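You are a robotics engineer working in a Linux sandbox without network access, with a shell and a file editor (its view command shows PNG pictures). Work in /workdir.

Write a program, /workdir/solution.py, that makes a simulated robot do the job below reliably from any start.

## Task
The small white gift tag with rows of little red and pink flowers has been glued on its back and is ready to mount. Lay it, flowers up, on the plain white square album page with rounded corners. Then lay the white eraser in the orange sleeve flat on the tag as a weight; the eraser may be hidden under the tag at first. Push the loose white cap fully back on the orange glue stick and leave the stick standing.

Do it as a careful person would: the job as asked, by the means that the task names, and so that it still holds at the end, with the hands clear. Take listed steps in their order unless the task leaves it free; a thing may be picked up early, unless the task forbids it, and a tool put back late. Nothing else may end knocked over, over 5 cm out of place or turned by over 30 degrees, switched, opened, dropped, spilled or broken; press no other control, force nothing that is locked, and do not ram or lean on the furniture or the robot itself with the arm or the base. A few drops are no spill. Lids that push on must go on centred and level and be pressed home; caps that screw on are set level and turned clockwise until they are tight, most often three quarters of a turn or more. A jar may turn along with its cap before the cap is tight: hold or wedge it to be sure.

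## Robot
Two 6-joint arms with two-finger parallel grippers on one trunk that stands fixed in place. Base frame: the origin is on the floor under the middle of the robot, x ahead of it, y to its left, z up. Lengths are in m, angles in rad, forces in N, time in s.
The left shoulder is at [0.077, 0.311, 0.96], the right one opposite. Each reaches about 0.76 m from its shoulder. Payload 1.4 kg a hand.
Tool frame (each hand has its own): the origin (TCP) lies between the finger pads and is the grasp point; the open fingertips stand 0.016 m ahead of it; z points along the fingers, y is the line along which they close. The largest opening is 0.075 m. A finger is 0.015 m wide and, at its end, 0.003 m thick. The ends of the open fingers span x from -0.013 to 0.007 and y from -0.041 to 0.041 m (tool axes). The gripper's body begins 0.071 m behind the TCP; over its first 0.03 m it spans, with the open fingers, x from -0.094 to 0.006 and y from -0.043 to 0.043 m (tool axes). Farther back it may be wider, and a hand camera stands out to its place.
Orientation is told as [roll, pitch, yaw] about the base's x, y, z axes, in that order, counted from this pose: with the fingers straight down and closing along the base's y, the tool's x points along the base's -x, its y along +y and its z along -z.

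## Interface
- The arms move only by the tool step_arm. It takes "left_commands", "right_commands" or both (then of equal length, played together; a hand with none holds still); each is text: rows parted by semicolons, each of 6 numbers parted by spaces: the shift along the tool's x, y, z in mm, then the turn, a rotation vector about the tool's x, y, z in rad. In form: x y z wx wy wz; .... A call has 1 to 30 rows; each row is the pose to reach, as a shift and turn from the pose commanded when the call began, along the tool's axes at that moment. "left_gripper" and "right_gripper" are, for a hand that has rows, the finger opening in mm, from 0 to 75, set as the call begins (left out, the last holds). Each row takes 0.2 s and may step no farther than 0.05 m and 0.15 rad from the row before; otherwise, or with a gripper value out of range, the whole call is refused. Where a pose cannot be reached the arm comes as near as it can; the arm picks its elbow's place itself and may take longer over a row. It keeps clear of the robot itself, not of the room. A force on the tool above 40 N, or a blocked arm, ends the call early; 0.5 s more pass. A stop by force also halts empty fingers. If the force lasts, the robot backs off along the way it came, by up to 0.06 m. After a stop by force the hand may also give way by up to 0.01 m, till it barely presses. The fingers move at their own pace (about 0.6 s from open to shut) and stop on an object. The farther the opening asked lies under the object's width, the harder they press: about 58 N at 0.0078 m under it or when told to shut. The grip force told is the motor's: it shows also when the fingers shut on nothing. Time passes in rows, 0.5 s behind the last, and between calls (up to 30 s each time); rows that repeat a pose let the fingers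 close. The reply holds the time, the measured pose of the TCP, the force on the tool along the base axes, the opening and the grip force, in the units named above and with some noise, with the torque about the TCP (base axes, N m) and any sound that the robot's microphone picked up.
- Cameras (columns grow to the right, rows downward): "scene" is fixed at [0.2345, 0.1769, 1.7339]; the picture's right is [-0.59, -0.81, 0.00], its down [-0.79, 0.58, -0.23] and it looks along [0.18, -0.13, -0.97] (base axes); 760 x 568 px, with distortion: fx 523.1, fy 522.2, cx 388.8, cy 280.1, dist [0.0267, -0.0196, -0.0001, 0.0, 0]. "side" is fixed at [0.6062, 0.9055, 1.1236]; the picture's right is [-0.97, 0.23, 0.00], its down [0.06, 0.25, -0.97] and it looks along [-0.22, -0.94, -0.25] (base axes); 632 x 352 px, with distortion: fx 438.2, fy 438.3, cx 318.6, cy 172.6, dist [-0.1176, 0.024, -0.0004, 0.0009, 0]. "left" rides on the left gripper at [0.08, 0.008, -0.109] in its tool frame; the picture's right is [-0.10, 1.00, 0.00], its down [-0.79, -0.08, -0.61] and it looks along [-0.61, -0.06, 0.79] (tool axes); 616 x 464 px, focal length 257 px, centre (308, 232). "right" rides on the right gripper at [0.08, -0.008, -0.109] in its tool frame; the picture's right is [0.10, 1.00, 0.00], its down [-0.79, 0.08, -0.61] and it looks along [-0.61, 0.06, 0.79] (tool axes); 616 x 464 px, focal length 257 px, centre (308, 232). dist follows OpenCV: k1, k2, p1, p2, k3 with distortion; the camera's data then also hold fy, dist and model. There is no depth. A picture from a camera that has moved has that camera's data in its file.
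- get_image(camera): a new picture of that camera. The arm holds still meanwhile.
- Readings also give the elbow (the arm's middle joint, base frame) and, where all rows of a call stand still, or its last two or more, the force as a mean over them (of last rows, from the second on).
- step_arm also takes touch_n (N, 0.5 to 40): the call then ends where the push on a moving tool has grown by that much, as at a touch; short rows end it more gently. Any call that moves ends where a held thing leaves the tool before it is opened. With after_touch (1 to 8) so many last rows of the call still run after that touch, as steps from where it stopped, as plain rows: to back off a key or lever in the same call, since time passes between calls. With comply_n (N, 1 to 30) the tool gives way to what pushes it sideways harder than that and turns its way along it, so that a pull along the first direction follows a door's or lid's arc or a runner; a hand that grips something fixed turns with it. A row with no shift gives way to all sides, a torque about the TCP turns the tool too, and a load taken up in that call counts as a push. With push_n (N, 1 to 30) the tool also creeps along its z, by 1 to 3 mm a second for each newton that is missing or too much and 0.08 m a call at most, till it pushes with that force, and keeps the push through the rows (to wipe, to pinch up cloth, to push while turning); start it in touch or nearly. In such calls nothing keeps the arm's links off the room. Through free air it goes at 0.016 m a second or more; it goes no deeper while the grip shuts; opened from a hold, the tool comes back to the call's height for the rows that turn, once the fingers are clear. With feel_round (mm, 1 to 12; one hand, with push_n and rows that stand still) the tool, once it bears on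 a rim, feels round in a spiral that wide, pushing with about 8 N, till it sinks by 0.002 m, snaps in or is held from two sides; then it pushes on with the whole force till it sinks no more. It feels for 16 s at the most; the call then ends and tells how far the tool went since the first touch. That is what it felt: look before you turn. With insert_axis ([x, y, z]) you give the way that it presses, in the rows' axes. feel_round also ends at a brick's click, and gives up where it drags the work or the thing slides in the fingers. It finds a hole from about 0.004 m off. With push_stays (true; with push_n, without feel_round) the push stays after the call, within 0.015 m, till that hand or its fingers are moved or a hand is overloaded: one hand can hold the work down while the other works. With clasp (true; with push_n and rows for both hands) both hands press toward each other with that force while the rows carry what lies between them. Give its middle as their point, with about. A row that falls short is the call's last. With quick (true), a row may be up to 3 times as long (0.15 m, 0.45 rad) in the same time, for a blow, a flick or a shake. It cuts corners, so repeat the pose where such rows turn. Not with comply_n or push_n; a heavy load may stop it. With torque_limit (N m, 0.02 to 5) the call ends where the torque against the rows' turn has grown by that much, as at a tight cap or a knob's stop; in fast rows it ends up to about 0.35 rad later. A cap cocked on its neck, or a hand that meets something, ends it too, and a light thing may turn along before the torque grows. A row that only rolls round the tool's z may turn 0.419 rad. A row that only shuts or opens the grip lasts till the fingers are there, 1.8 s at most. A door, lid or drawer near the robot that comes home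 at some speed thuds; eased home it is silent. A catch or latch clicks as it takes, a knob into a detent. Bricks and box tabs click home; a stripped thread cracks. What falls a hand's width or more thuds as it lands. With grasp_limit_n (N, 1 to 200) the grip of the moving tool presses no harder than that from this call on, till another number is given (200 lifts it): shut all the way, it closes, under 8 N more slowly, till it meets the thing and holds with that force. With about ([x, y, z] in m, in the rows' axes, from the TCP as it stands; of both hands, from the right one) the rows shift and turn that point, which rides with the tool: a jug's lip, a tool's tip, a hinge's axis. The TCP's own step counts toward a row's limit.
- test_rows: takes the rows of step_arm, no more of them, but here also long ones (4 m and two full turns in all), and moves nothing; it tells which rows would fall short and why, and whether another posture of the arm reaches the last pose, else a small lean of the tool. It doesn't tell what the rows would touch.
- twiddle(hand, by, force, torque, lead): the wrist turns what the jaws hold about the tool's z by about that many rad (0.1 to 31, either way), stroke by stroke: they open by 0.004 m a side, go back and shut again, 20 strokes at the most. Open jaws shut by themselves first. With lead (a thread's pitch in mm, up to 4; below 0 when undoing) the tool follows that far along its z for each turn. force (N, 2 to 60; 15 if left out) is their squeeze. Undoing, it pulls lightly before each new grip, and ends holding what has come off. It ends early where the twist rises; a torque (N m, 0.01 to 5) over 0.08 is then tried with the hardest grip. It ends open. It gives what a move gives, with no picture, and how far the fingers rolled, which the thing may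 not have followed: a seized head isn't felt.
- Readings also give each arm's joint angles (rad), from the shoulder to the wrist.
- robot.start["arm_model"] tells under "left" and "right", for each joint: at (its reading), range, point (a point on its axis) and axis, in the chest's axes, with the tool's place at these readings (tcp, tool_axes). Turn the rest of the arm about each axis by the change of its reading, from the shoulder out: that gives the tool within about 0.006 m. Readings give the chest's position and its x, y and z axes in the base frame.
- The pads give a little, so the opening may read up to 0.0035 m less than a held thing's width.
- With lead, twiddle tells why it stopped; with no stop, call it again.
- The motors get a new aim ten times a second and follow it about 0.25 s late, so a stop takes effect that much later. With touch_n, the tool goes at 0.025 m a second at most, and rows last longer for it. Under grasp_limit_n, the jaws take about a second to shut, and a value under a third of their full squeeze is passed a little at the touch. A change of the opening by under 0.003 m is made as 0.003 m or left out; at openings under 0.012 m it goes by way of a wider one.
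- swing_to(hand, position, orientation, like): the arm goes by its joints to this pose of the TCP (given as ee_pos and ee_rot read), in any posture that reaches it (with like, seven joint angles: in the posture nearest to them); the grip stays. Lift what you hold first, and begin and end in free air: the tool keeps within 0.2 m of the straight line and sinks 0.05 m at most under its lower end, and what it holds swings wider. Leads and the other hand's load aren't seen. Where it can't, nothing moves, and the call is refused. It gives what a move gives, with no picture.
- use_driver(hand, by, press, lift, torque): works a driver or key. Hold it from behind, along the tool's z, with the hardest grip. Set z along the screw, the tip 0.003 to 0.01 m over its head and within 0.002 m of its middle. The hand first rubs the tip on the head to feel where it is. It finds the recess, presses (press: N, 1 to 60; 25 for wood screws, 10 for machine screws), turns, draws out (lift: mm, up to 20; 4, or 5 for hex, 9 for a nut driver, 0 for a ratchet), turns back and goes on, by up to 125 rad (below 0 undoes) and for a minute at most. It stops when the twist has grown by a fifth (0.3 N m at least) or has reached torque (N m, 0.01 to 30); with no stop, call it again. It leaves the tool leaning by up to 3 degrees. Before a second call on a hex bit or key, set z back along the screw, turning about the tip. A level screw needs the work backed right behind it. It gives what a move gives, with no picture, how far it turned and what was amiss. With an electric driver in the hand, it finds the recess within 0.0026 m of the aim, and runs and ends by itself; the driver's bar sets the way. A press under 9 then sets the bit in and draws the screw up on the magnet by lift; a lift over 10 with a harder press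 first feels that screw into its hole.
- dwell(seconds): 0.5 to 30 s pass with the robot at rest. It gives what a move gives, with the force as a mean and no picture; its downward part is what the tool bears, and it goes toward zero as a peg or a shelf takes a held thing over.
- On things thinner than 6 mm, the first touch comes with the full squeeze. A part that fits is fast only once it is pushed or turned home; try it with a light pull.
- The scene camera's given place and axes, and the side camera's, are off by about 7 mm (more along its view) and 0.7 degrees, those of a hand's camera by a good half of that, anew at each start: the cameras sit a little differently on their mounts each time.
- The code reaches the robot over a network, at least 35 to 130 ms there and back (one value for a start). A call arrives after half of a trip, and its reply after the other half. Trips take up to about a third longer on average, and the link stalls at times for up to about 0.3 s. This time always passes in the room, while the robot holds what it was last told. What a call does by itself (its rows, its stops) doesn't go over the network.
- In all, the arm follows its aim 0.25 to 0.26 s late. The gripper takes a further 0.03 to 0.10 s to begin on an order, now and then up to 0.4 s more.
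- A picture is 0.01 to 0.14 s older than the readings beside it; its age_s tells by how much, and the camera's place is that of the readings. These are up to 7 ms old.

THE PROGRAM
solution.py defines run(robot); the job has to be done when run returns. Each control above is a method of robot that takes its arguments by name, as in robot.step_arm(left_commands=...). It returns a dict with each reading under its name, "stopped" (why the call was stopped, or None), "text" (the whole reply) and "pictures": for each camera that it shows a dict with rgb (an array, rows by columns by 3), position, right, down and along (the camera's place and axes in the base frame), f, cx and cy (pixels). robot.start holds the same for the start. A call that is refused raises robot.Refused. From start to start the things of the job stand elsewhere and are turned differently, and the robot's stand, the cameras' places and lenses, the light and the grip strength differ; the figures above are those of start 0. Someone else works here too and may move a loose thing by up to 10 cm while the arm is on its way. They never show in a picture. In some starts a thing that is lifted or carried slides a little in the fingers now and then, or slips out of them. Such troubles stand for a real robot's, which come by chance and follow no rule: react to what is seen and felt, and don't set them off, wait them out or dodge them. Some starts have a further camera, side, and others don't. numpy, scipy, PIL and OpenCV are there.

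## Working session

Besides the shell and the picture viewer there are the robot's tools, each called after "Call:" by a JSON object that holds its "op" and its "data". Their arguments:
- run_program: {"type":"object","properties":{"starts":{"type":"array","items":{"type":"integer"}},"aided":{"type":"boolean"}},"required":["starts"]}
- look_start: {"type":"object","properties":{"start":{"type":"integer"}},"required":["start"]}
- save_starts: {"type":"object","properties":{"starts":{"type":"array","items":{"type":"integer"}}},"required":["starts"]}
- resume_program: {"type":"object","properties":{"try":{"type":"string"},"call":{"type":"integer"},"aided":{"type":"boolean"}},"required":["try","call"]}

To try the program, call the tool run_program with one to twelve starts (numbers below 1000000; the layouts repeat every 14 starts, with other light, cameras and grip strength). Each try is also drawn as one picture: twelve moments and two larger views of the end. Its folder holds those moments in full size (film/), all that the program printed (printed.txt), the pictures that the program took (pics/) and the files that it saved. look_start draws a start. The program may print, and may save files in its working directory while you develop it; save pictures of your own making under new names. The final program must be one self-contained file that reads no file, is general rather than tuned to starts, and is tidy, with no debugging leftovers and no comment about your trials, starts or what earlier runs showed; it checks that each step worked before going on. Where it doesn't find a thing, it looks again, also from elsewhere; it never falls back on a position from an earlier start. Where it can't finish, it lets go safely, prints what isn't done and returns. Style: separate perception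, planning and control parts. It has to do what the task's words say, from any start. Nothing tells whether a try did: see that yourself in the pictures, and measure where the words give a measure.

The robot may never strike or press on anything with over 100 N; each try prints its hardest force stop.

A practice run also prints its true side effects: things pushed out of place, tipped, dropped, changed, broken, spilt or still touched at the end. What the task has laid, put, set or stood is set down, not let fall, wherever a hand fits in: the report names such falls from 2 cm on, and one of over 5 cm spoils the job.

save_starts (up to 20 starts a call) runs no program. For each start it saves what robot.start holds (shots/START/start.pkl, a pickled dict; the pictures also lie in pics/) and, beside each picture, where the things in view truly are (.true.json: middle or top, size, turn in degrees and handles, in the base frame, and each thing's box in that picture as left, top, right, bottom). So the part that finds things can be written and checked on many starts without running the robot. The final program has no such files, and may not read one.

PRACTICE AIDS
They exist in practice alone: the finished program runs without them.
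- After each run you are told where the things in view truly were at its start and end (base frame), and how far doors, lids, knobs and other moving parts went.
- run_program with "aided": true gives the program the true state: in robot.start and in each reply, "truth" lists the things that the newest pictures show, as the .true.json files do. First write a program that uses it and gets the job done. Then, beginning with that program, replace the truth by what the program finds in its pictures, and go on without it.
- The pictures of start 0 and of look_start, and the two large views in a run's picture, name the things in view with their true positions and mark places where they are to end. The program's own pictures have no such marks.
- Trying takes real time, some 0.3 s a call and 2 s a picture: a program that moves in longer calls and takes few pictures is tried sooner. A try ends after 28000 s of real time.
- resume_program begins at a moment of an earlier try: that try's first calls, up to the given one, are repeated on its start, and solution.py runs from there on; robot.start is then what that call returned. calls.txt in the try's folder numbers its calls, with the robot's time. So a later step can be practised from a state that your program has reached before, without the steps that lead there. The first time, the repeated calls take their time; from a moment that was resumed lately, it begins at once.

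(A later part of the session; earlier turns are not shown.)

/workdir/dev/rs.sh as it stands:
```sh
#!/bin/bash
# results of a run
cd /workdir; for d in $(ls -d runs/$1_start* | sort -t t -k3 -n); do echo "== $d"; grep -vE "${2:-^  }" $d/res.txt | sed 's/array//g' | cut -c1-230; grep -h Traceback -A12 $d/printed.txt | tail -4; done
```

```bash
cd /workdir && dev/rs.sh 061 '^  (seat|over|eraser z|capped)' | sed -E 's/page\[.*stick\[/ stick[/' | cut -c1-150; grep -h petals runs/061_*/dev.txt | tr '\n' ';'; cat runs/061_*/printed.txt
```

```text
== runs/061_start52
tag on page [3.6 0.6] 0 ('true', ([4., 3., 1.]), -90.0, 90.0)
  eraser release [4.03 0.72 8.56]
eraser [-0.88 -1.5  -0.57] ('true', ([-1., -5.,  6.]), -90.0, -90.0)
SLID [-0.47  0.09 -0.54 -0.06 -2.94  0.13]
END tag[486,-46,761]-90/0  stick[489,-258,803]-103/0 cap[489,-259,841]-102/0
== runs/061_start53
tag on page [ 4.03 -0.39] 0 ('true', ([4., 2., 1.]), -86.0, -85.0)
TROUBLE the eraser has moved tag[527,36,761]-86/0  stick[622,-227,803]18/0 cap[440,-200,777]-90/0
  eraser release [4.97 1.08 9.82]
eraser [ 0.64 -0.62  1.05] ('true', ([ 1., -4.,  6.]), -85.0, -86.0)
END tag[527,36,761]-86/0  stick[621,-227,803]18/0 cap[621,-227,841]-96/0
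== runs/061_start54
tag on page [-0.66 -2.08] 11 ('true', ([-1., -2.,  1.]), -139.0, -150.0)
  eraser release [-0.9  -0.01  7.82]
eraser [-3.85  2.99  1.49] ('true', ([-5.,  2.,  6.]), -127.0, -139.0)
END tag[673,-9,761]-139/0  stick[542,-144,803]-72/0 cap[542,-144,841]-87/0
== runs/061_start55
tag on page [2.14 0.22] 1 ('true', ([1., 2., 1.]), -70.0, -159.0)
SLID [ 4.35  0.11  3.34  0.4   5.26 -0.12]
  eraser release [-0.13  1.99  8.01]
eraser [-0.12  1.12 -0.12] ('true', ([ 1., -2.,  6.]), -68.0, -70.0)
END tag[560,64,761]-70/0  stick[611,-207,803]-128/0 cap[611,-207,841]-95/0
== runs/061_start56
tag on page [ 1.31 -0.9 ] -1 ('true', ([1., 1., 1.]), -85.0, -84.0)
  eraser release [ 2.89 -1.93 10.19]
eraser [ 0.69 -3.51 -0.03] ('true', ([ 0., -6.,  6.]), -86.0, -85.0)
END tag[502,-3,761]-85/0  stick[564,-86,803]30/0 cap[564,-86,841]-87/0
== runs/061_start57
tag on page [ 5.29 -2.76] -1 ('true', ([5., 0., 1.]), -94.0, -2.0)
  eraser release [ 5.62 -1.93  8.11]
eraser [ 1.05 -0.14  1.21] ('true', ([ 0., -3.,  6.]), -92.0, -94.0)
END tag[469,-14,761]-94/0  stick[474,-237,803]-41/0 cap[474,-237,841]-106/0
== runs/061_start58
tag on page [ 1.15 -3.1 ] 1 ('true', ([ 3., -2.,  1.]), -136.0, 44.0)
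  eraser release [ 0.49 -1.92  8.72]
eraser [-1.69  1.94  0.87] ('true', ([-4.,  0.,  6.]), -135.0, -136.0)
END tag[597,103,761]-136/0  stick[596,-162,803]-56/0 cap[596,-162,841]-96/0
== runs/061_start59
tag on page [ 0.71 -1.68] 2 ('true', ([2., 0., 1.]), -133.0, 136.0)
TROUBLE the eraser has moved tag[533,76,761]-133/0  stick[544,-124,803]-104/0 cap[440,-150,777]-90/0
  eraser release [ 0.94 -2.37  8.28]
eraser [ 1.7  -0.87  1.61] ('true', ([ 0., -3.,  6.]), -133.0, -133.0)
END tag[533,76,761]-133/0  stick[539,-127,803]-104/0 cap[539,-127,841]-91/0
== runs/061_start60
tag on page [-1.33 -2.31] 20 ('true', ([ 0., -1.,  1.]), -150.0, -80.0)
TROUBLE the eraser has moved tag[586,-78,761]-150/0  stick[453,-326,803]-100/0 cap[440,-200,777]-90/0
  eraser release [-2.47 -1.01  8.62]
eraser [-2.61  3.63  1.83] ('true', ([-4.,  1.,  6.]), -151.0, -150.0)
END tag[586,-78,761]-150/0  stick[451,-327,803]-99/0 cap[451,-327,841]-109/0
== runs/061_start61
tag on page [-0.18 -3.35] -2 ('true', ([ 2., -2.,  1.]), -138.0, 45.0)
  eraser release [ 0.21 -2.25  8.82]
eraser [-0.18  1.21  1.6 ] ('true', ([-2., -1.,  6.]), -137.0, -138.0)
SLID [-1.36 -0.23 -1.21 -0.08 -4.24  0.18]
END tag[454,6,761]-138/0  stick[591,-196,803]0/0 cap[591,-196,841]-96/0
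== runs/061_start62
tag on page [-2.07 -3.12] -2 ('true', ([ 0., -2.,  1.]), -147.0, 34.0)
  eraser release [-2.35 -2.8   8.47]
eraser [-0.42  1.16  1.63] ('true', ([-3., -1.,  6.]), -148.0, -147.0)
END tag[531,-40,761]-147/0  stick[602,-135,803]88/0 cap[602,-135,841]-92/0
== runs/061_start63
tag on page [-0.1  -6.64] 1 ('true', ([ 2., -6.,  1.]), -147.0, 34.0)
  eraser release [ 0.17 -5.85  8.04]
eraser [-1.24  1.78  1.25] ('true', ([-3., -1.,  6.]), -145.0, -147.0)
END tag[448,22,761]-147/0  stick[519,-345,803]-139/0 cap[519,-345,841]-112/0
    petals 255 0.13333333333333333;    petals 324 0.12037037037037036;    petals 233 0.1888412017167382;    petals 292 0.11986301369863013;    petals 290 0.11379310344827587;    petals 355 0.10985915492957747;    petals 252 0.13095238095238096;    petals 364 0.13186813186813187;    petals 254 0.1732283464566929;    petals 306 0.13725490196078433;    petals 309 0.11974110032362459;    petals 256 0.13671875;
```

```bash
cd /workdir && for f in $(grep -l "slipped out\|held thing left" runs/*/res.txt); do echo "== $f"; grep -hE "slipped out|held thing left|^END" $f | sed -E 's/stopped in row.*one\)/left/' | cut -c1-230; done; grep -l "held thing left" runs/*/dev.txt runs/*/calls.txt 2>/dev/null | tr '\n' ' '; ls runs | wc -l
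```

```text
== runs/031_start11/res.txt
TROUBLE the left arm was stopped (left tag[525,36,761]-84/0 page[523,34,760]-85/0 eraser[499,210,784]-90/0 stick[622,-227,803]18/0 cap[440,-200,777]-90/0
TROUBLE the load has slipped out of the fingers tag[525,36,761]-84/0 page[523,34,760]-85/0 eraser[499,210,784]-90/0 stick[622,-227,803]18/0 cap[440,-200,777]-90/0
END tag[525,36,761]-84/0 page[523,34,760]-85/0 eraser[526,32,767]-85/0 stick[621,-227,803]17/0 cap[621,-227,841]-103/0
== runs/036_start23/res.txt
TROUBLE the left arm was stopped (left tag[499,14,761]-114/0 page[499,16,760]67/0 eraser[450,260,766]-90/0 stick[445,-126,803]-148/0 cap[390,-150,777]-90/0
TROUBLE the load has slipped out of the fingers tag[499,14,761]-114/0 page[499,16,760]67/0 eraser[450,260,766]-90/0 stick[445,-126,803]-148/0 cap[390,-150,777]-90/0
END tag[499,14,761]-114/0 page[499,16,760]67/0 eraser[497,10,767]-114/0 stick[443,-127,803]-147/0 cap[443,-127,841]-91/0
== runs/036_start28/res.txt
TROUBLE the left arm was stopped (left tag[503,-1,761]-84/0 page[502,-4,760]-84/0 eraser[546,262,781]-90/1 stick[564,-86,803]30/0 cap[490,-150,777]-90/0
TROUBLE the load has slipped out of the fingers tag[503,-1,761]-84/0 page[502,-4,760]-84/0 eraser[546,262,781]-90/1 stick[564,-86,803]30/0 cap[490,-150,777]-90/0
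END tag[503,-1,761]-84/0 page[502,-4,760]-84/0 eraser[502,-5,767]-85/0 stick[564,-86,803]30/0 cap[564,-86,841]-86/0
== runs/038_start0/res.txt
TROUBLE the load has slipped out of the fingers tag[503,-3,761]-87/0 page[502,-4,760]-84/0 eraser[523,130,766]-89/0 stick[564,-86,803]30/0 cap[490,-150,777]-90/0
END tag[503,-3,761]-87/0 page[502,-4,760]-84/0 eraser[500,-9,767]-87/0 stick[564,-86,803]30/0 cap[564,-86,841]-87/0
== runs/038_start11/res.txt
TROUBLE the load has slipped out of the fingers tag[530,33,761]-86/0 page[527,33,760]-85/0 eraser[529,29,767]-85/0 stick[622,-227,803]18/0 cap[511,-208,777]-91/0
END tag[530,33,761]-86/0 page[527,33,760]-85/0 eraser[529,29,767]-85/0 stick[621,-228,803]18/0 cap[621,-228,841]-96/0
== runs/038_start2/res.txt
TROUBLE the load has slipped out of the fingers tag[595,103,761]-136/0 page[596,104,760]44/0 eraser[597,108,767]-134/0 stick[596,-162,803]-56/0 cap[440,-150,777]-90/0
END tag[595,103,761]-135/0 page[596,104,760]44/0 eraser[594,101,767]-136/0 stick[595,-163,803]-55/0 cap[595,-163,841]-95/0
== runs/038_start3/res.txt
TROUBLE the load has slipped out of the fingers tag[532,72,761]-135/0 page[531,76,760]136/0 eraser[552,85,766]-134/0 stick[544,-124,803]-104/0 cap[440,-150,777]-90/0
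END tag[533,72,761]-135/0 page[531,76,760]136/0 eraser[531,69,767]-135/0 stick[543,-125,803]-104/0 cap[543,-125,841]-92/0
== runs/056_start46/res.txt
TROUBLE the left arm did not get through (left tag[591,-74,761]-91/0 page[586,-77,760]-80/0 eraser[552,155,784]-89/0 stick[453,-326,803]-100/0 cap[440,-200,777]-90/0
END tag[591,-74,761]-91/0 page[586,-77,760]-80/0 eraser[588,-73,767]-114/0 stick[452,-326,803]-100/0 cap[452,-326,841]-110/0
runs/031_start11/dev.txt runs/036_start23/dev.txt runs/036_start28/dev.txt runs/056_start46/dev.txt 198
```

Call:
{"op": "run_program", "data": {"starts": [64,65,66,67,68,69,70,71,72,73,74,75], "aided": true}}

```text
start 64: the program ran to its end; ended at 121 s after 112 calls; force stops 0; side effects: none; picture: runs/062_start64/film.png
truly, at the start (base frame, m): floral tag middle [0.549, 0.21, 0.772], turned -90.0 degrees; album page middle [0.571, 0.095, 0.76], turned 118.0 degrees; eraser middle [0.55, 0.21, 0.766], turned -90.0 degrees; glue stick middle [0.464, -0.254, 0.803], turned 128.0 degrees; glue core middle [0.464, -0.254, 0.823], slid to -0.0 (shut 0.0, open 0.012); glue stick knob middle [0.464, -0.254, 0.764], turned to -0.0 degrees (shut 0.0, open 720.0); glue stick cap middle [0.49, -0.2, 0.777], turned -90.0 degrees
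truly, at the end (base frame, m): floral tag middle [0.572, 0.101, 0.761], turned -62.0 degrees; album page middle [0.571, 0.095, 0.76], turned 118.0 degrees; eraser middle [0.573, 0.099, 0.767], turned -62.0 degrees; glue stick middle [0.462, -0.254, 0.803], turned 128.0 degrees; glue stick cap middle [0.462, -0.254, 0.841], turned -120.0 degrees; glue stick knob middle [0.462, -0.254, 0.764], turned to -0.0 degrees (shut 0.0, open 720.0)
truly, parts that move: glue core slides from 0 (shut) to 12 (open) mm: -0 at the start, -0 to -0 on the way, -0 at the end; glue stick knob turns from 0 (shut) to 720 (open) degrees: -0 at the start, -0 to -0 on the way, -0 at the end; clip jaw turns from 0 (shut) to 32 (open) degrees: 2 at the start, 2 to 2 on the way, 2 at the end; tag end turns from 0 (shut) to 80 (open) degrees: 0 at the start, 0 to 0 on the way, 0 at the end; tin lid turns from 0 (shut) to 115 (open) degrees: -0 at the start, -0 to -0 on the way, -0 at the end; booklet cover turns from 0 (shut) to 178 (open) degrees: -0 at the start, -0 to -0 on the way, -0 at the end; tag end turns from 0 (shut) to 80 (open) degrees: -0 at the start, -0 to -0 on the way, -0 at the end; tag end turns from 0 (shut) to 80 (open) degrees: 0 at the start, 0 to 0 on the way, 0 at the end

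start 65: the program ran to its end; ended at 306 s after 318 calls; force stops 0; side effects: none; picture: runs/062_start65/film.png
truly, at the start (base frame, m): floral tag middle [0.449, 0.26, 0.772], turned -90.0 degrees; album page middle [0.499, 0.016, 0.76], turned 67.0 degrees; eraser middle [0.45, 0.26, 0.766], turned -90.0 degrees; glue stick middle [0.445, -0.126, 0.803], turned -148.0 degrees; glue core middle [0.445, -0.126, 0.823], slid to -0.0 (shut 0.0, open 0.012); glue stick cap middle [0.39, -0.15, 0.777], turned -90.0 degrees; glue stick knob middle [0.445, -0.126, 0.764], turned to -0.0 degrees (shut 0.0, open 720.0); plain gift tag middle [0.633, 0.465, 0.76], turned 121.0 degrees
truly, at the end (base frame, m): floral tag middle [0.346, 0.188, 0.769], turned -68.0 degrees; album page middle [0.499, 0.016, 0.76], turned 67.0 degrees; eraser middle [0.325, 0.185, 0.766], turned -94.0 degrees; glue stick middle [0.442, -0.127, 0.803], turned -147.0 degrees; glue stick cap middle [0.442, -0.127, 0.841], turned -90.0 degrees; glue core middle [0.442, -0.127, 0.823], slid to 0.0 (shut 0.0, open 0.012); rubber stamp middle [0.65, -0.46, 0.792], turned -80.0 degrees; plain gift tag middle [0.633, 0.465, 0.76], turned 121.0 degrees; glue stick knob middle [0.442, -0.127, 0.764], turned to 0.0 degrees (shut 0.0, open 720.0)
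truly, parts that move: glue core slides from 0 (shut) to 12 (open) mm: -0 at the start, -0 to -0 on the way, 0 at the end; glue stick knob turns from 0 (shut) to 720 (open) degrees: -0 at the start, -0 to 0.1 on the way, 0 at the end; clip jaw turns from 0 (shut) to 32 (open) degrees: 2 at the start, 2 to 2 on the way, 2 at the end; tag end turns from 0 (shut) to 80 (open) degrees: 0 at the start, 0 to 0 on the way, 0 at the end; tin lid turns from 0 (shut) to 115 (open) degrees: -0 at the start, -0 to -0 on the way, -0 at the end; booklet cover turns from 0 (shut) to 178 (open) degrees: -0 at the start, -0 to -0 on the way, -0 at the end; tag end turns from 0 (shut) to 80 (open) degrees: -0 at the start, -0 to -0 on the way, -0 at the end; tag end turns from 0 (shut) to 80 (open) degrees: 0 at the start, 0 to 0 on the way, 0 at the end
Not done: laying the tag on the page, because the floral tag is not to be seen.
Not done: laying the eraser on the tag, because the tag is not on the page.

start 66: the program ran to its end; ended at 122 s after 106 calls; force stops 0; side effects: none; picture: runs/062_start66/film.png
truly, at the start (base frame, m): floral tag middle [0.499, 0.21, 0.772], turned -90.0 degrees; album page middle [0.482, -0.049, 0.76], turned 90.0 degrees; eraser middle [0.5, 0.21, 0.766], turned -90.0 degrees; glue stick middle [0.491, -0.258, 0.803], turned -103.0 degrees; glue core middle [0.491, -0.258, 0.823], slid to -0.0 (shut 0.0, open 0.012); glue stick cap middle [0.44, -0.2, 0.777], turned -90.0 degrees; glue stick knob middle [0.491, -0.258, 0.764], turned to -0.0 degrees (shut 0.0, open 720.0)
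truly, at the end (base frame, m): floral tag middle [0.486, -0.046, 0.761], turned -90.0 degrees; album page middle [0.482, -0.049, 0.76], turned 90.0 degrees; eraser middle [0.484, -0.051, 0.767], turned -90.0 degrees; glue stick middle [0.491, -0.258, 0.803], turned -103.0 degrees; glue stick cap middle [0.491, -0.258, 0.841], turned -102.0 degrees; glue core middle [0.491, -0.258, 0.823], slid to -0.0 (shut 0.0, open 0.012); glue stick knob middle [0.491, -0.258, 0.764], turned to -0.0 degrees (shut 0.0, open 720.0)
truly, parts that move: glue core slides from 0 (shut) to 12 (open) mm: -0 at the start, -0 to -0 on the way, -0 at the end; glue stick knob turns from 0 (shut) to 720 (open) degrees: -0 at the start, -0 to -0 on the way, -0 at the end; clip jaw turns from 0 (shut) to 32 (open) degrees: 2 at the start, 2 to 2 on the way, 2 at the end; tag end turns from 0 (shut) to 80 (open) degrees: 0 at the start, 0 to 0 on the way, 0 at the end; tin lid turns from 0 (shut) to 115 (open) degrees: -0 at the start, -0 to -0 on the way, -0 at the end; booklet cover turns from 0 (shut) to 178 (open) degrees: -0 at the start, -0 to -0 on the way, -0 at the end; tag end turns from 0 (shut) to 80 (open) degrees: -0 at the start, -0 to -0 on the way, -0 at the end; tag end turns from 0 (shut) to 80 (open) degrees: 0 at the start, 0 to 0 on the way, 0 at the end

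start 67: the program ran to its end; ended at 124 s after 111 calls; force stops 0; side effects: none; picture: runs/062_start67/film.png
truly, at the start (base frame, m): floral tag middle [0.499, 0.21, 0.772], turned -90.0 degrees; album page middle [0.523, 0.034, 0.76], turned -85.0 degrees; eraser middle [0.5, 0.21, 0.766], turned -90.0 degrees; glue stick middle [0.622, -0.227, 0.803], turned 18.0 degrees; glue stick cap middle [0.44, -0.2, 0.777], turned -90.0 degrees; glue core middle [0.622, -0.227, 0.823], slid to -0.0 (shut 0.0, open 0.012); glue stick knob middle [0.622, -0.227, 0.764], turned to -0.0 degrees (shut 0.0, open 720.0)
truly, at the end (base frame, m): floral tag middle [0.524, 0.038, 0.761], turned -87.0 degrees; album page middle [0.523, 0.034, 0.76], turned -85.0 degrees; eraser middle [0.522, 0.033, 0.767], turned -87.0 degrees; glue stick middle [0.621, -0.227, 0.803], turned 18.0 degrees
truly, parts that move: glue core slides from 0 (shut) to 12 (open) mm: -0 at the start, -0 to -0 on the way, 0 at the end; glue stick knob turns from 0 (shut) to 720 (open) degrees: -0 at the start, -0 to -0 on the way, 0 at the end; tag end turns from 0 (shut) to 80 (open) degrees: 0 at the start, 0 to 0 on the way, 0 at the end; clip jaw turns from 0 (shut) to 32 (open) degrees: 2 at the start, 2 to 2 on the way, 2 at the end; tin lid turns from 0 (shut) to 115 (open) degrees: -0 at the start, -0 to -0 on the way, -0 at the end; booklet cover turns from 0 (shut) to 178 (open) degrees: -0 at the start, -0 to -0 on the way, -0 at the end; tag end turns from 0 (shut) to 80 (open) degrees: 0 at the start, 0 to 0 on the way, 0 at the end; tag end turns from 0 (shut) to 80 (open) degrees: -0 at the start, -0 to -0 on the way, -0 at the end

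start 68: the program ran to its end; ended at 150 s after 126 calls; force stops 0; side effects: none; picture: runs/062_start68/film.png
truly, at the start (base frame, m): floral tag middle [0.549, 0.21, 0.772], turned -90.0 degrees; album page middle [0.674, -0.007, 0.76], turned -150.0 degrees; eraser middle [0.55, 0.21, 0.766], turned -90.0 degrees; glue stick middle [0.543, -0.143, 0.803], turned -72.0 degrees; glue stick cap middle [0.49, -0.2, 0.777], turned -90.0 degrees; glue core middle [0.543, -0.143, 0.823], slid to -0.0 (shut 0.0, open 0.012); glue stick knob middle [0.543, -0.143, 0.764], turned to -0.0 degrees (shut 0.0, open 720.0)
truly, at the end (base frame, m): floral tag middle [0.676, -0.007, 0.761], turned -141.0 degrees; album page middle [0.674, -0.007, 0.76], turned -150.0 degrees; eraser middle [0.672, -0.008, 0.767], turned -127.0 degrees; glue stick middle [0.543, -0.143, 0.803], turned -72.0 degrees
truly, parts that move: glue core slides from 0 (shut) to 12 (open) mm: -0 at the start, -0 to -0 on the way, 0 at the end; glue stick knob turns from 0 (shut) to 720 (open) degrees: -0 at the start, -0 to 1 on the way, 0 at the end; clip jaw turns from 0 (shut) to 32 (open) degrees: 2 at the start, 2 to 2 on the way, 2 at the end; tag end turns from 0 (shut) to 80 (open) degrees: 0 at the start, 0 to 0 on the way, 0 at the end; tin lid turns from 0 (shut) to 115 (open) degrees: -0 at the start, -0 to -0 on the way, -0 at the end; booklet cover turns from 0 (shut) to 178 (open) degrees: -0 at the start, -0 to -0 on the way, -0 at the end; tag end turns from 0 (shut) to 80 (open) degrees: -0 at the start, -0 to -0 on the way, -0 at the end; tag end turns from 0 (shut) to 80 (open) degrees: 0 at the start, 0 to 0 on the way, 0 at the end

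start 69: the program ran to its end; ended at 139 s after 125 calls; force stops 0; side effects: none; picture: runs/062_start69/film.png
truly, at the start (base frame, m): floral tag middle [0.499, 0.21, 0.772], turned -90.0 degrees; album page middle [0.559, 0.062, 0.76], turned -159.0 degrees; eraser middle [0.5, 0.21, 0.766], turned -90.0 degrees; glue stick middle [0.61, -0.207, 0.803], turned -128.0 degrees; glue stick cap middle [0.44, -0.2, 0.777], turned -90.0 degrees; glue core middle [0.61, -0.207, 0.823], slid to -0.0 (shut 0.0, open 0.012)
truly, at the end (base frame, m): floral tag middle [0.562, 0.066, 0.761], turned -69.0 degrees; album page middle [0.559, 0.062, 0.76], turned -159.0 degrees; eraser middle [0.564, 0.061, 0.767], turned -69.0 degrees; glue stick middle [0.611, -0.207, 0.803], turned -127.0 degrees
truly, parts that move: glue core slides from 0 (shut) to 12 (open) mm: -0 at the start, -0 to -0 on the way, 0 at the end; clip jaw turns from 0 (shut) to 32 (open) degrees: 2 at the start, 2 to 2 on the way, 2 at the end; tag end turns from 0 (shut) to 80 (open) degrees: 0 at the start, 0 to 0 on the way, 0 at the end; tin lid turns from 0 (shut) to 115 (open) degrees: -0 at the start, -0 to -0 on the way, -0 at the end; booklet cover turns from 0 (shut) to 178 (open) degrees: -0 at the start, -0 to -0 on the way, -0 at the end; tag end turns from 0 (shut) to 80 (open) degrees: -0 at the start, -0 to -0 on the way, -0 at the end; tag end turns from 0 (shut) to 80 (open) degrees: 0 at the start, 0 to 0 on the way, 0 at the end; glue stick knob turns from 0 (shut) to 720 (open) degrees: -0 at the start, -0 to 0.1 on the way, 0.1 at the end

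start 70: the program ran to its end; ended at 130 s after 117 calls; force stops 0; side effects: none; picture: runs/062_start70/film.png
truly, at the start (base frame, m): floral tag middle [0.549, 0.26, 0.772], turned -90.0 degrees; album page middle [0.501, -0.004, 0.76], turned -84.0 degrees; eraser middle [0.55, 0.26, 0.766], turned -90.0 degrees; glue stick middle [0.564, -0.086, 0.803], turned 30.0 degrees; glue stick cap middle [0.49, -0.15, 0.777], turned -90.0 degrees; glue core middle [0.564, -0.086, 0.823], slid to -0.0 (shut 0.0, open 0.012); glue stick knob middle [0.564, -0.086, 0.764], turned to -0.0 degrees (shut 0.0, open 720.0)
truly, at the end (base frame, m): floral tag middle [0.505, -0.004, 0.761], turned -85.0 degrees; album page middle [0.501, -0.004, 0.76], turned -84.0 degrees; eraser middle [0.505, -0.006, 0.767], turned -84.0 degrees; glue stick middle [0.564, -0.086, 0.803], turned 30.0 degrees
truly, parts that move: glue core slides from 0 (shut) to 12 (open) mm: -0 at the start, -0 to -0 on the way, 0 at the end; glue stick knob turns from 0 (shut) to 720 (open) degrees: -0 at the start, -0 to -0 on the way, 0 at the end; clip jaw turns from 0 (shut) to 32 (open) degrees: 2 at the start, 2 to 2 on the way, 2 at the end; tag end turns from 0 (shut) to 80 (open) degrees: 0 at the start, 0 to 0 on the way, 0 at the end; tin lid turns from 0 (shut) to 115 (open) degrees: -0 at the start, -0 to -0 on the way, -0 at the end; booklet cover turns from 0 (shut) to 178 (open) degrees: -0 at the start, -0 to -0 on the way, -0 at the end; tag end turns from 0 (shut) to 80 (open) degrees: -0 at the start, -0 to -0 on the way, -0 at the end; tag end turns from 0 (shut) to 80 (open) degrees: 0 at the start, 0 to 0 on the way, 0 at the end

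start 71: the program ran to its end; ended at 124 s after 105 calls; force stops 0; side effects: none; picture: runs/062_start71/film.png
truly, at the start (base frame, m): floral tag middle [0.499, 0.26, 0.772], turned -90.0 degrees; album page middle [0.464, -0.014, 0.76], turned -2.0 degrees; eraser middle [0.5, 0.26, 0.766], turned -90.0 degrees; glue stick middle [0.477, -0.237, 0.803], turned -41.0 degrees; glue stick cap middle [0.44, -0.15, 0.777], turned -90.0 degrees; glue core middle [0.477, -0.237, 0.823], slid to -0.0 (shut 0.0, open 0.012); glue stick knob middle [0.477, -0.237, 0.764], turned to -0.0 degrees (shut 0.0, open 720.0)
truly, at the end (base frame, m): floral tag middle [0.466, -0.014, 0.761], turned -93.0 degrees; album page middle [0.464, -0.014, 0.76], turned -2.0 degrees; eraser middle [0.465, -0.015, 0.767], turned -92.0 degrees; glue stick middle [0.476, -0.238, 0.803], turned -41.0 degrees; glue stick cap middle [0.476, -0.238, 0.841], turned -105.0 degrees; glue core middle [0.476, -0.238, 0.823], slid to 0.0 (shut 0.0, open 0.012); glue stick knob middle [0.476, -0.238, 0.764], turned to 0.0 degrees (shut 0.0, open 720.0)
truly, parts that move: glue core slides from 0 (shut) to 12 (open) mm: -0 at the start, -0 to -0 on the way, 0 at the end; glue stick knob turns from 0 (shut) to 720 (open) degrees: -0 at the start, -0 to -0 on the way, 0 at the end; tag end turns from 0 (shut) to 80 (open) degrees: 0 at the start, 0 to 0 on the way, 0 at the end; clip jaw turns from 0 (shut) to 32 (open) degrees: 2 at the start, 2 to 2 on the way, 2 at the end; tin lid turns from 0 (shut) to 115 (open) degrees: -0 at the start, -0 to -0 on the way, -0 at the end; booklet cover turns from 0 (shut) to 178 (open) degrees: -0 at the start, -0 to -0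 on the way, -0 at the end; tag end turns from 0 (shut) to 80 (open) degrees: -0 at the start, -0 to -0 on the way, -0 at the end; pliers handle turns from 0 (shut) to 8 (open) degrees: -0 at the start, -0 to -0 on the way, -0 at the end

start 72: the program ran to its end; ended at 122 s after 106 calls; force stops 0; side effects: none; picture: runs/062_start72/film.png
truly, at the start (base frame, m): floral tag middle [0.499, 0.26, 0.772], turned -90.0 degrees; album page middle [0.594, 0.105, 0.76], turned 44.0 degrees; eraser middle [0.5, 0.26, 0.766], turned -90.0 degrees; glue stick middle [0.596, -0.162, 0.803], turned -56.0 degrees; glue stick cap middle [0.44, -0.15, 0.777], turned -90.0 degrees; glue core middle [0.596, -0.162, 0.823], slid to -0.0 (shut 0.0, open 0.012); glue stick knob middle [0.596, -0.162, 0.764], turned to -0.0 degrees (shut 0.0, open 720.0)
truly, at the end (base frame, m): floral tag middle [0.596, 0.103, 0.761], turned -136.0 degrees; album page middle [0.594, 0.105, 0.76], turned 44.0 degrees; eraser middle [0.594, 0.101, 0.767], turned -135.0 degrees; glue stick middle [0.596, -0.162, 0.803], turned -55.0 degrees
truly, parts that move: glue core slides from 0 (shut) to 12 (open) mm: -0 at the start, -0 to -0 on the way, -0 at the end; glue stick knob turns from 0 (shut) to 720 (open) degrees: -0 at the start, -0 to -0 on the way, 0 at the end; clip jaw turns from 0 (shut) to 32 (open) degrees: 2 at the start, 2 to 2 on the way, 2 at the end; tag end turns from 0 (shut) to 80 (open) degrees: 0 at the start, 0 to 0 on the way, 0 at the end; tin lid turns from 0 (shut) to 115 (open) degrees: -0 at the start, -0 to -0 on the way, -0 at the end; booklet cover turns from 0 (shut) to 178 (open) degrees: -0 at the start, -0 to -0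 on the way, -0 at the end; tag end turns from 0 (shut) to 80 (open) degrees: -0 at the start, -0 to -0 on the way, -0 at the end; tag end turns from 0 (shut) to 80 (open) degrees: 0 at the start, 0 to 0 on the way, 0 at the end

start 73: the program ran to its end; ended at 116 s after 102 calls; force stops 0; side effects: none; picture: runs/062_start73/film.png
truly, at the start (base frame, m): floral tag middle [0.499, 0.26, 0.772], turned -90.0 degrees; album page middle [0.531, 0.076, 0.76], turned 136.0 degrees; eraser middle [0.5, 0.26, 0.766], turned -90.0 degrees; glue stick middle [0.544, -0.124, 0.803], turned -104.0 degrees; glue stick cap middle [0.44, -0.15, 0.777], turned -90.0 degrees; glue core middle [0.544, -0.124, 0.823], slid to -0.0 (shut 0.0, open 0.012); glue stick knob middle [0.544, -0.124, 0.764], turned to -0.0 degrees (shut 0.0, open 720.0)
truly, at the end (base frame, m): floral tag middle [0.532, 0.076, 0.761], turned -134.0 degrees; album page middle [0.531, 0.076, 0.76], turned 136.0 degrees; eraser middle [0.529, 0.073, 0.767], turned -134.0 degrees; glue stick middle [0.544, -0.124, 0.803], turned -103.0 degrees
truly, parts that move: glue core slides from 0 (shut) to 12 (open) mm: -0 at the start, -0 to -0 on the way, -0 at the end; glue stick knob turns from 0 (shut) to 720 (open) degrees: -0 at the start, -0 to -0 on the way, -0 at the end; clip jaw turns from 0 (shut) to 32 (open) degrees: 2 at the start, 2 to 2 on the way, 2 at the end; tag end turns from 0 (shut) to 80 (open) degrees: 0 at the start, 0 to 0 on the way, 0 at the end; tin lid turns from 0 (shut) to 115 (open) degrees: -0 at the start, -0 to -0 on the way, -0 at the end; booklet cover turns from 0 (shut) to 178 (open) degrees: -0 at the start, -0 to -0 on the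 way, -0 at the end; tag end turns from 0 (shut) to 80 (open) degrees: -0 at the start, -0 to -0 on the way, -0 at the end; tag end turns from 0 (shut) to 80 (open) degrees: 0 at the start, 0 to 0 on the way, 0 at the end

start 74: the program ran to its end; ended at 128 s after 105 calls; force stops 0; side effects: none; picture: runs/062_start74/film.png
truly, at the start (base frame, m): floral tag middle [0.499, 0.21, 0.772], turned -90.0 degrees; album page middle [0.586, -0.077, 0.76], turned -80.0 degrees; eraser middle [0.5, 0.21, 0.766], turned -90.0 degrees; glue stick middle [0.453, -0.326, 0.803], turned -100.0 degrees; glue core middle [0.453, -0.326, 0.823], slid to -0.0 (shut 0.0, open 0.012); glue stick cap middle [0.44, -0.2, 0.777], turned -90.0 degrees; glue stick knob middle [0.453, -0.326, 0.764], turned to -0.0 degrees (shut 0.0, open 720.0); plain gift tag middle [0.683, 0.415, 0.76], turned 121.0 degrees
truly, at the end (base frame, m): floral tag middle [0.588, -0.077, 0.761], turned -90.0 degrees; album page middle [0.586, -0.077, 0.76], turned -80.0 degrees; eraser middle [0.585, -0.078, 0.767], turned -113.0 degrees; glue stick middle [0.453, -0.326, 0.803], turned -99.0 degrees; glue stick cap middle [0.453, -0.326, 0.841], turned -109.0 degrees; glue stick knob middle [0.453, -0.326, 0.764], turned to 0.0 degrees (shut 0.0, open 720.0)
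truly, parts that move: glue core slides from 0 (shut) to 12 (open) mm: -0 at the start, -0 to -0 on the way, 0 at the end; glue stick knob turns from 0 (shut) to 720 (open) degrees: -0 at the start, -0 to -0 on the way, 0 at the end; clip jaw turns from 0 (shut) to 32 (open) degrees: 2 at the start, 2 to 2 on the way, 2 at the end; tag end turns from 0 (shut) to 80 (open) degrees: 0 at the start, 0 to 0 on the way, 0 at the end; tin lid turns from 0 (shut) to 115 (open) degrees: -0 at the start, -0 to -0 on the way, -0 at the end; booklet cover turns from 0 (shut) to 178 (open) degrees: -0 at the start, -0 to -0 on the way, -0 at the end; tag end turns from 0 (shut) to 80 (open) degrees: 0 at the start, 0 to 0 on the way, 0 at the end; tag end turns from 0 (shut) to 80 (open) degrees: -0 at the start, -0 to -0 on the way, -0 at the end

start 75: the program ran to its end; ended at 126 s after 107 calls; force stops 0; side effects: none; picture: runs/062_start75/film.png
truly, at the start (base frame, m): floral tag middle [0.499, 0.21, 0.772], turned -90.0 degrees; album page middle [0.452, 0.008, 0.76], turned 45.0 degrees; eraser middle [0.5, 0.21, 0.766], turned -90.0 degrees; glue stick middle [0.591, -0.196, 0.803], turned 0.0 degrees; glue stick cap middle [0.44, -0.2, 0.777], turned -90.0 degrees; glue core middle [0.591, -0.196, 0.823], slid to -0.0 (shut 0.0, open 0.012); glue stick knob middle [0.591, -0.196, 0.764], turned to -0.0 degrees (shut 0.0, open 720.0)
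truly, at the end (base frame, m): floral tag middle [0.452, 0.006, 0.761], turned -136.0 degrees; album page middle [0.452, 0.008, 0.76], turned 45.0 degrees; eraser middle [0.449, 0.006, 0.767], turned -135.0 degrees; glue stick middle [0.591, -0.196, 0.803], turned 0.0 degrees; glue stick cap middle [0.591, -0.196, 0.841], turned -96.0 degrees
truly, parts that move: glue core slides from 0 (shut) to 12 (open) mm: -0 at the start, -0 to -0 on the way, 0 at the end; glue stick knob turns from 0 (shut) to 720 (open) degrees: -0 at the start, -0 to -0 on the way, 0 at the end; tag end turns from 0 (shut) to 80 (open) degrees: 0 at the start, 0 to 0 on the way, 0 at the end; clip jaw turns from 0 (shut) to 32 (open) degrees: 2 at the start, 2 to 2 on the way, 2 at the end; tin lid turns from 0 (shut) to 115 (open) degrees: -0 at the start, -0 to -0 on the way, -0 at the end; booklet cover turns from 0 (shut) to 178 (open) degrees: -0 at the start, -0 to -0 on the way, -0 at the end; tag end turns from 0 (shut) to 80 (open) degrees: -0 at the start, -0 to -0 on the way, -0 at the end; tag end turns from 0 (shut) to 80 (open) degrees: 0 at the start, 0 to 0 on the way, 0 at the end
```

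```bash
cd /workdir && dev/rs.sh 062 '^  (seat|over|eraser z|eraser rel|capped)|^END|^eraser|^tag on' | sed -E 's/stick\[.*//' | cut -c1-190; sed -n 1,60p runs/062_start65/dev.txt | cut -c1-190
```

```text
== runs/062_start64
TROUBLE the eraser has moved tag[572,101,761]-62/0 page[571,95,760]118/0 eraser[624,173,766]-89/0 
== runs/062_start65
  stroke 126 80 4 edge [ 310. -485.  760.] [447. 261.] tag[449,260,772]-90/0 page[499
  stroke 65 40 -6 edge [323. 220. 760.] [397. 220.] tag[397,224,772]-96/0 page[499
  stroke 16 0 5 edge [324. 183. 760.] [349. 183.] tag[347,184,772]-85/0 page[499
  stroke -9 0 -4 edge [322. 181. 760.] [323. 181.] tag[322,183,772]-94/0 page[499
TROUBLE the tag is not between the fingers tag[346,188,769]-68/14 page[499,16,760]67/0 eraser[325,185,766]-94/0 
TROUBLE the floral tag is not to be seen tag[346,188,769]-68/14 page[499,16,760]67/0 eraser[325,185,766]-94/0 
TROUBLE the floral tag is not to be seen tag[346,188,769]-68/14 page[499,16,760]67/0 eraser[325,185,766]-94/0 
TROUBLE the floral tag is not to be seen tag[346,188,769]-68/14 page[499,16,760]67/0 eraser[325,185,766]-94/0 
TROUBLE the floral tag is not to be seen tag[346,188,769]-68/14 page[499,16,760]67/0 eraser[325,185,766]-94/0 
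TROUBLE the floral tag is not to be seen tag[346,188,769]-68/14 page[499,16,760]67/0 eraser[325,185,766]-94/0 
== runs/062_start66
== runs/062_start67
== runs/062_start68
TROUBLE the eraser is no longer in its place tag[676,-7,761]-141/0 page[674,-7,760]-150/0 eraser[572,139,766]-83/0 
== runs/062_start69
SLID [ 2.7   0.03  0.98  0.21  0.31 -0.11]
TROUBLE the glue stick is no longer in its place tag[562,66,761]-69/0 page[559,62,760]-159/0 eraser[564,61,767]-69/0 
== runs/062_start70
== runs/062_start71
== runs/062_start72
  rests
== runs/062_start73
== runs/062_start74
SLID [ 4.01 -0.05  2.24  0.63  2.65 -0.28]
== runs/062_start75
    r t 1.6 p [ 273.6 -472.7  999.4] lag [-3.6  2.7  0.6] lead [ -2. -12.  12.   6.  -5.  -2.] F [ 2.3 -1.3  0.7] w 75.0 g 0.1  
    r t 2.4 p [ 272.7 -472.3  999.4] lag [-2.7  2.3  0.6] lead [ -1. -11.  10.   4.  -4.  -1.] F [ 3.7 -1.6  2.2] w 75.0 g 0.1  
    PIC 0 scene
    fits floral tag [(0.96, 1.0, 1), (0.7, 1.0, 1), (0.53, 1.0, 0)]
    fits album page [(0.98, 1.0, 1), (0.61, 1.0, 1), (0.19, 1.0, 1)]
    fits glue stick [(0.56, 1.0, 0), (0.56, 1.0, 0), (0.47, 1.0, 0)]
    fits cap [(0.86, 1.0, 1), (0.86, 1.0, 1), (0.7, 1.0, 1)]
    fits eraser [(0.51, 0.82, 1), (0.49, 0.65, 0), (0.4, 0.38, 0)]
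    edge [ 0.31 -0.49  0.76] 1.0 0.84
    l t 5.4 p [ 270.8  450.2 1028.1] lag [0.  0.1 0. ] lead [-1.  0. -0.  0.  0.  1.] F [ 0.5 -0.3 -0.2] w 22.2 g 0.0  
    l t 6.3 p [ 270.6  469.8 1003.3] lag [-0.6  0.2 -3.3] lead [-4.  6.  8. -4. -5. -6.] F [0.6 0.  1.2] w 22.2 g 0.0  
    l t 7.1 p [ 270.6  469.8 1003.3] lag [-0.6  0.2 -3.3] lead [-5.  4.  9. -6. -6. -7.] F [-0.3 -0.4  2.2] w 22.2 g 0.1  
    PIC 1 scene
    fits floral tag [(0.95, 1.0, 1), (0.7, 1.0, 1), (0.53, 1.0, 0)]
    l t 8.6 p [401.6 254.1 898.8] lag [-2.   0.8  1.2] lead [ -0. -14.  12.  -4.   4.   5.] F [ 5.9 -0.1  0.8] w 22.2 g 0.1  
    l t 9.4 p [400.6 253.9 898. ] lag [-1.  1.  2.] lead [ -0. -12.   7.  -2.   6.   5.] F [ 3.7  0.  -0.1] w 22.2 g 0.0  
    PIC 2 left
    fits floral tag [(0.94, 1.0, 1), (0.94, 1.0, 1), (0.68, 1.0, 1)]
    level miss -10.9 [-1.33 -0.55] errors [ -0.    0.1   0.   -0.5   0.1   3.2  -1.2   1.2 -11. ]
  plan draw the tag to the table's edge score 0.84 []
RES   stroke 126 80 4 edge [ 310. -485.  760.] [447. 261.] tag[449,260,772]-90/0 page[499
  plan draw the tag score 1.00 []
    l t 12.3 p [450.  266.2 797.4] lag [ 3.   3.4 -1.1] lead [-9.  9. -9. -3.  0. -3.] F [-4.5  0.1  0.2] w 22.2 g 0.0  
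    l t 16.7 p [397.  227.4 775.5] lag [-8.3  0.  -3.2] lead [ 4.  0. 12. 13. -2.  1.] F [4.6 0.7 0.2] w 22.2 g 0.1  
    l t 18.5 p [397.  227.2 806. ] lag [ 3.  -0.5  4.6] lead [ -2. -11.  -4.   0.  -3.  -2.] F [-2.6  1.5 -2.5] w 22.2 g 0.0  
    l t 20.8 p [396.6 227.9 899.1] lag [ 1.8 -1.   6.3] lead [  2. -11. -11.   8.   1.   2.] F [ 1.6  0.1 -2.8] w 22.2 g 0.0  
    l t 21.6 p [407.6 265.4 898.3] lag [-0.8 -0.1  1.7] lead [ -4.  -8.   3.   2. -11.  -4.] F [ 4.  -1.7  1.1] w 22.2 g 0.1  
    l t 22.5 p [407.6 265.5 898.3] lag [-0.8 -0.2  1.7] lead [ -4.  -8.   3.   2. -11.  -5.] F [ 3.4 -0.4 -0.1] w 22.2 g 0.1  
    PIC 3 left
    fits floral tag [(0.37, 1.0, 1), (0.33, 1.0, 1), (0.31, 1.0, 0)]
    fits floral tag [(0.94, 1.0, 1), (0.67, 1.0, 1), (0.66, 1.0, 0)]
    level miss -1.4 [-0.01 -0.69] errors [ -0.    0.1   0.   -1.    0.4   3.7  -1.8   0.3 -12.4]
    l t 24.0 p [343.9 234.3 898.4] lag [-2.4 -1.3  1.6] lead [ 5. -9.  3.  7. -2. -5.] F [0.4 0.1 0. ] w 22.2 g 0.0  
    l t 24.9 p [342.8 233.7 898.4] lag [-1.3 -0.7  1.6] lead [ 2. -7.  2.  5. -2. -5.] F [ 2.   0.5 -1. ] w 22.2 g 0.1  
    PIC 4 left
    fits floral tag [(0.92, 1.0, 1), (0.72, 1.0, 1), (0.1, 1.0, 1)]
    level miss 0.9 [-1.83 -1.43] errors [ -0.    0.1   0.   -1.3  -1.4  -0.5  -4.4   1.6 -13.1]
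  track floral tag [-4.45 -2.56  0.32  0.02 -0.18 -4.91]
    PIC 5 left
    edge [0.32 0.22 0.76] 0.9999999999999998 0.72
  plan draw the tag to the table's edge score 0.92 []
RES   stroke 65 40 -6 edge [323. 220. 760.] [397. 220.] tag[397,224,772]-96/0 page[499
  plan draw the tag score 1.00 []
    l t 29.6 p [400.8 228.1 796.8] lag [ 2.6 -0.6  0.2] lead [ 2.  4. -6. -4.  6.  6.] F [-3.3  1.1  1.4] w 22.2 g 0.1  
    l t 34.0 p [347.3 187.8 774.3] lag [-9.6  0.7 -2.4] lead [ 8. -4. 14. 18. -1. 10.] F [ 3.6 -0.3  0.3] w 22.2 g 0.1  
    l t 35.9 p [347.6 189.4 804.3] lag [ 2.5 -2.7  4.5] lead [  5.  -8. -11.   9.   0.   3.] F [ 2.  -1.  -3.2] w 22.2 g 0.0  
    l t 38.1 p [347.7 189.6 899.8] lag [ 1.2 -0.7  4.9] lead [  1. -11.  -7.   5.   1.   3.] F [-0.2  1.  -2.3] w 22.2 g 0.1  
    l t 39.0 p [358.9 229.1 899.6] lag [-1.2  0.5  0.4] lead [ -3. -10.  10.  -5.  -5.  -4.] F [ 4.7 -2.7  0.8] w 22.2 g 0.1  
    l t 39.8 p [358.9 229.2 899.5] lag [-1.2  0.4  0.5] lead [ -2. -11.  10.  -6.  -5.  -4.] F [ 3.5 -1.8  1.4] w 22.2 g 0.0  
    PIC 6 left
    fits floral tag [(0.35, 1.0, 0), (0.21, 1.0, 0), (0.1, 1.0, 0)]
    fits floral tag [(0.93, 1.0, 1), (0.74, 1.0, 0), (0.73, 1.0, 0)]
    level miss -0.5 [-0.05 -0.36] errors [ -0.    0.    0.   -1.5  -1.3  -0.4  -4.2   1.6 -14. ]
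    l t 41.1 p [315.4 198.  900.8] lag [-3.9 -0.1 -0.8] lead [  4. -10.  10.   4.  -2.  -1.] F [ 4.9 -0.9  1.3] w 22.2 g 0.0  
    l t 41.9 p [314.4 198.1 899.9] lag [-2.9 -0.2  0.1] lead [ 3. -9.  6.  5. -3. -2.] F [ 3.6 -1.   1.1] w 22.2 g 0.1  
    PIC 7 left
    fits floral tag [(0.95, 1.0, 1), (0.95, 1.0, 1), (0.95, 1.0, 1)]
    level miss -0.9 [-0.09  0.3 ] errors [ -0.    0.    0.1  -1.3  -1.4  -0.3  -4.    1.7 -14.5]
    l t 43.4 p [350.6 191.3 900.6] lag [ 1.5 -0.8 -0.6] lead [-2.  6. -4. -3. -5.  1.] F [-4.1 -1.2 -2.1] w 22.2 g 0.1  
    l t 44.2 p [350.6 191.2 900.5] lag [ 1.5 -0.7 -0.5] lead [-2.  6. -5. -2. -5.  1.] F [-3.3  0.5 -0.6] w 22.2 g 0.1  
```

View /workdir/runs/062_start65/film.png

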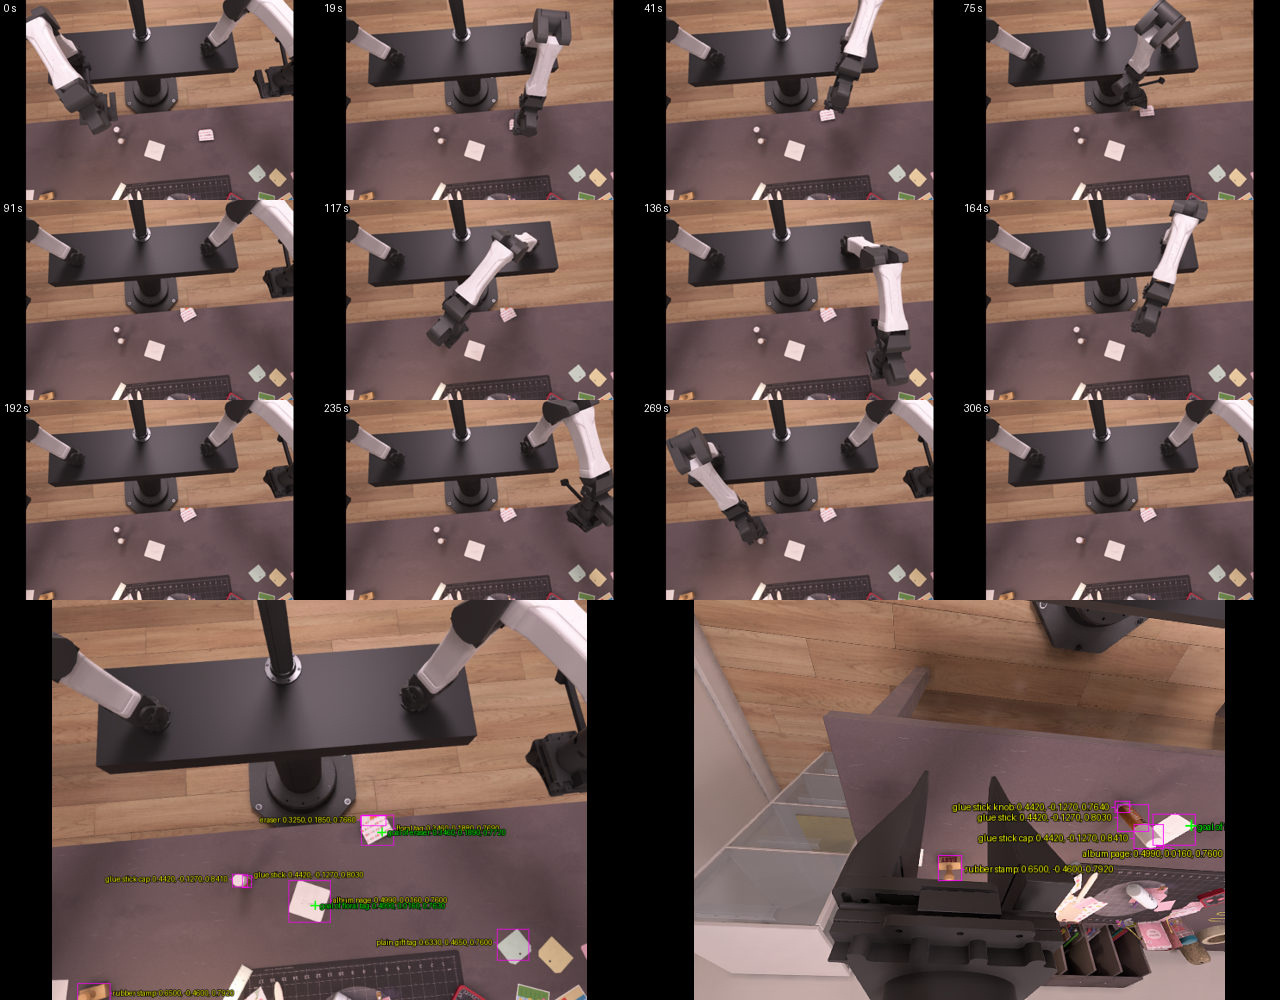

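```bash
cd /workdir && cat > dev/erq.py <<'EOF'
import glob,re,ast,collections
import numpy as np
q=collections.defaultdict(list)
for f in sorted(glob.glob('/workdir/runs/0[5-6]*/dev.txt')):
    cam=None;k=None
    for l in open(f):
        m=re.match(r'\s+PIC (\d+) (\w+)',l)
        if m: k,cam=int(m.group(1)),m.group(2)
        if l.strip().startswith('fits eraser'):
            fits=ast.literal_eval(l.strip()[12:])
            ok=[x[0] for x in fits if x[2] and x[1]>0.3]
            q[(cam,'first' if k==0 else 'later')].append((max(ok) if ok else 0,f.split('/')[3],k))
for key,v in q.items():
    a=np.array([x[0] for x in v]); print(key,len(a),np.histogram(a,np.arange(0,1.05,.1))[0])
    print('   ',[x for x in sorted(v) if 0.3<x[0]<0.7][:25])
EOF
python3 dev/erq.py
```

```text
('scene', 'first') 69 [51  0  6  8  3  1  0  0  0  0]
    [(0.31, '056_start46', 0), (0.31, '060_start46', 0), (0.32, '061_start53', 0), (0.33, '062_start69', 0), (0.34, '054_start1', 0), (0.34, '057_start1', 0), (0.34, '058_start1', 0), (0.36, '055_start7', 0), (0.42, '062_start66', 0), (0.43, '053_start4', 0), (0.43, '054_start4', 0), (0.51, '062_start65', 0)]
('scene', 'later') 32 [ 1  0  0  0  1  3  0 13 13  1]
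    [(0.47, '062_start65', 58), (0.5, '062_start65', 30), (0.51, '062_start65', 43), (0.52, '062_start65', 17)]
('left', 'later') 220 [ 14   0   0   0   0  14  23  33 133   3]
    [(0.56, '062_start69', 16), (0.57, '061_start56', 16), (0.57, '062_start73', 16), (0.58, '061_start55', 16), (0.58, '062_start71', 16), (0.59, '056_start45', 16), (0.59, '061_start57', 16), (0.59, '061_start59', 18), (0.59, '062_start67', 16), (0.6, '056_start51', 16), (0.6, '061_start53', 18), (0.6, '062_start66', 16), (0.6, '062_start70', 16), (0.6, '062_start72', 16), (0.61, '056_start41', 16), (0.61, '056_start44', 16), (0.61, '056_start47', 16), (0.61, '062_start75', 16), (0.62, '059_start108', 16), (0.62, '061_start61', 16), (0.63, '056_start49', 18), (0.63, '056_start50', 16), (0.63, '061_start52', 16), (0.63, '061_start58', 16), (0.64, '056_start42', 16)]
```

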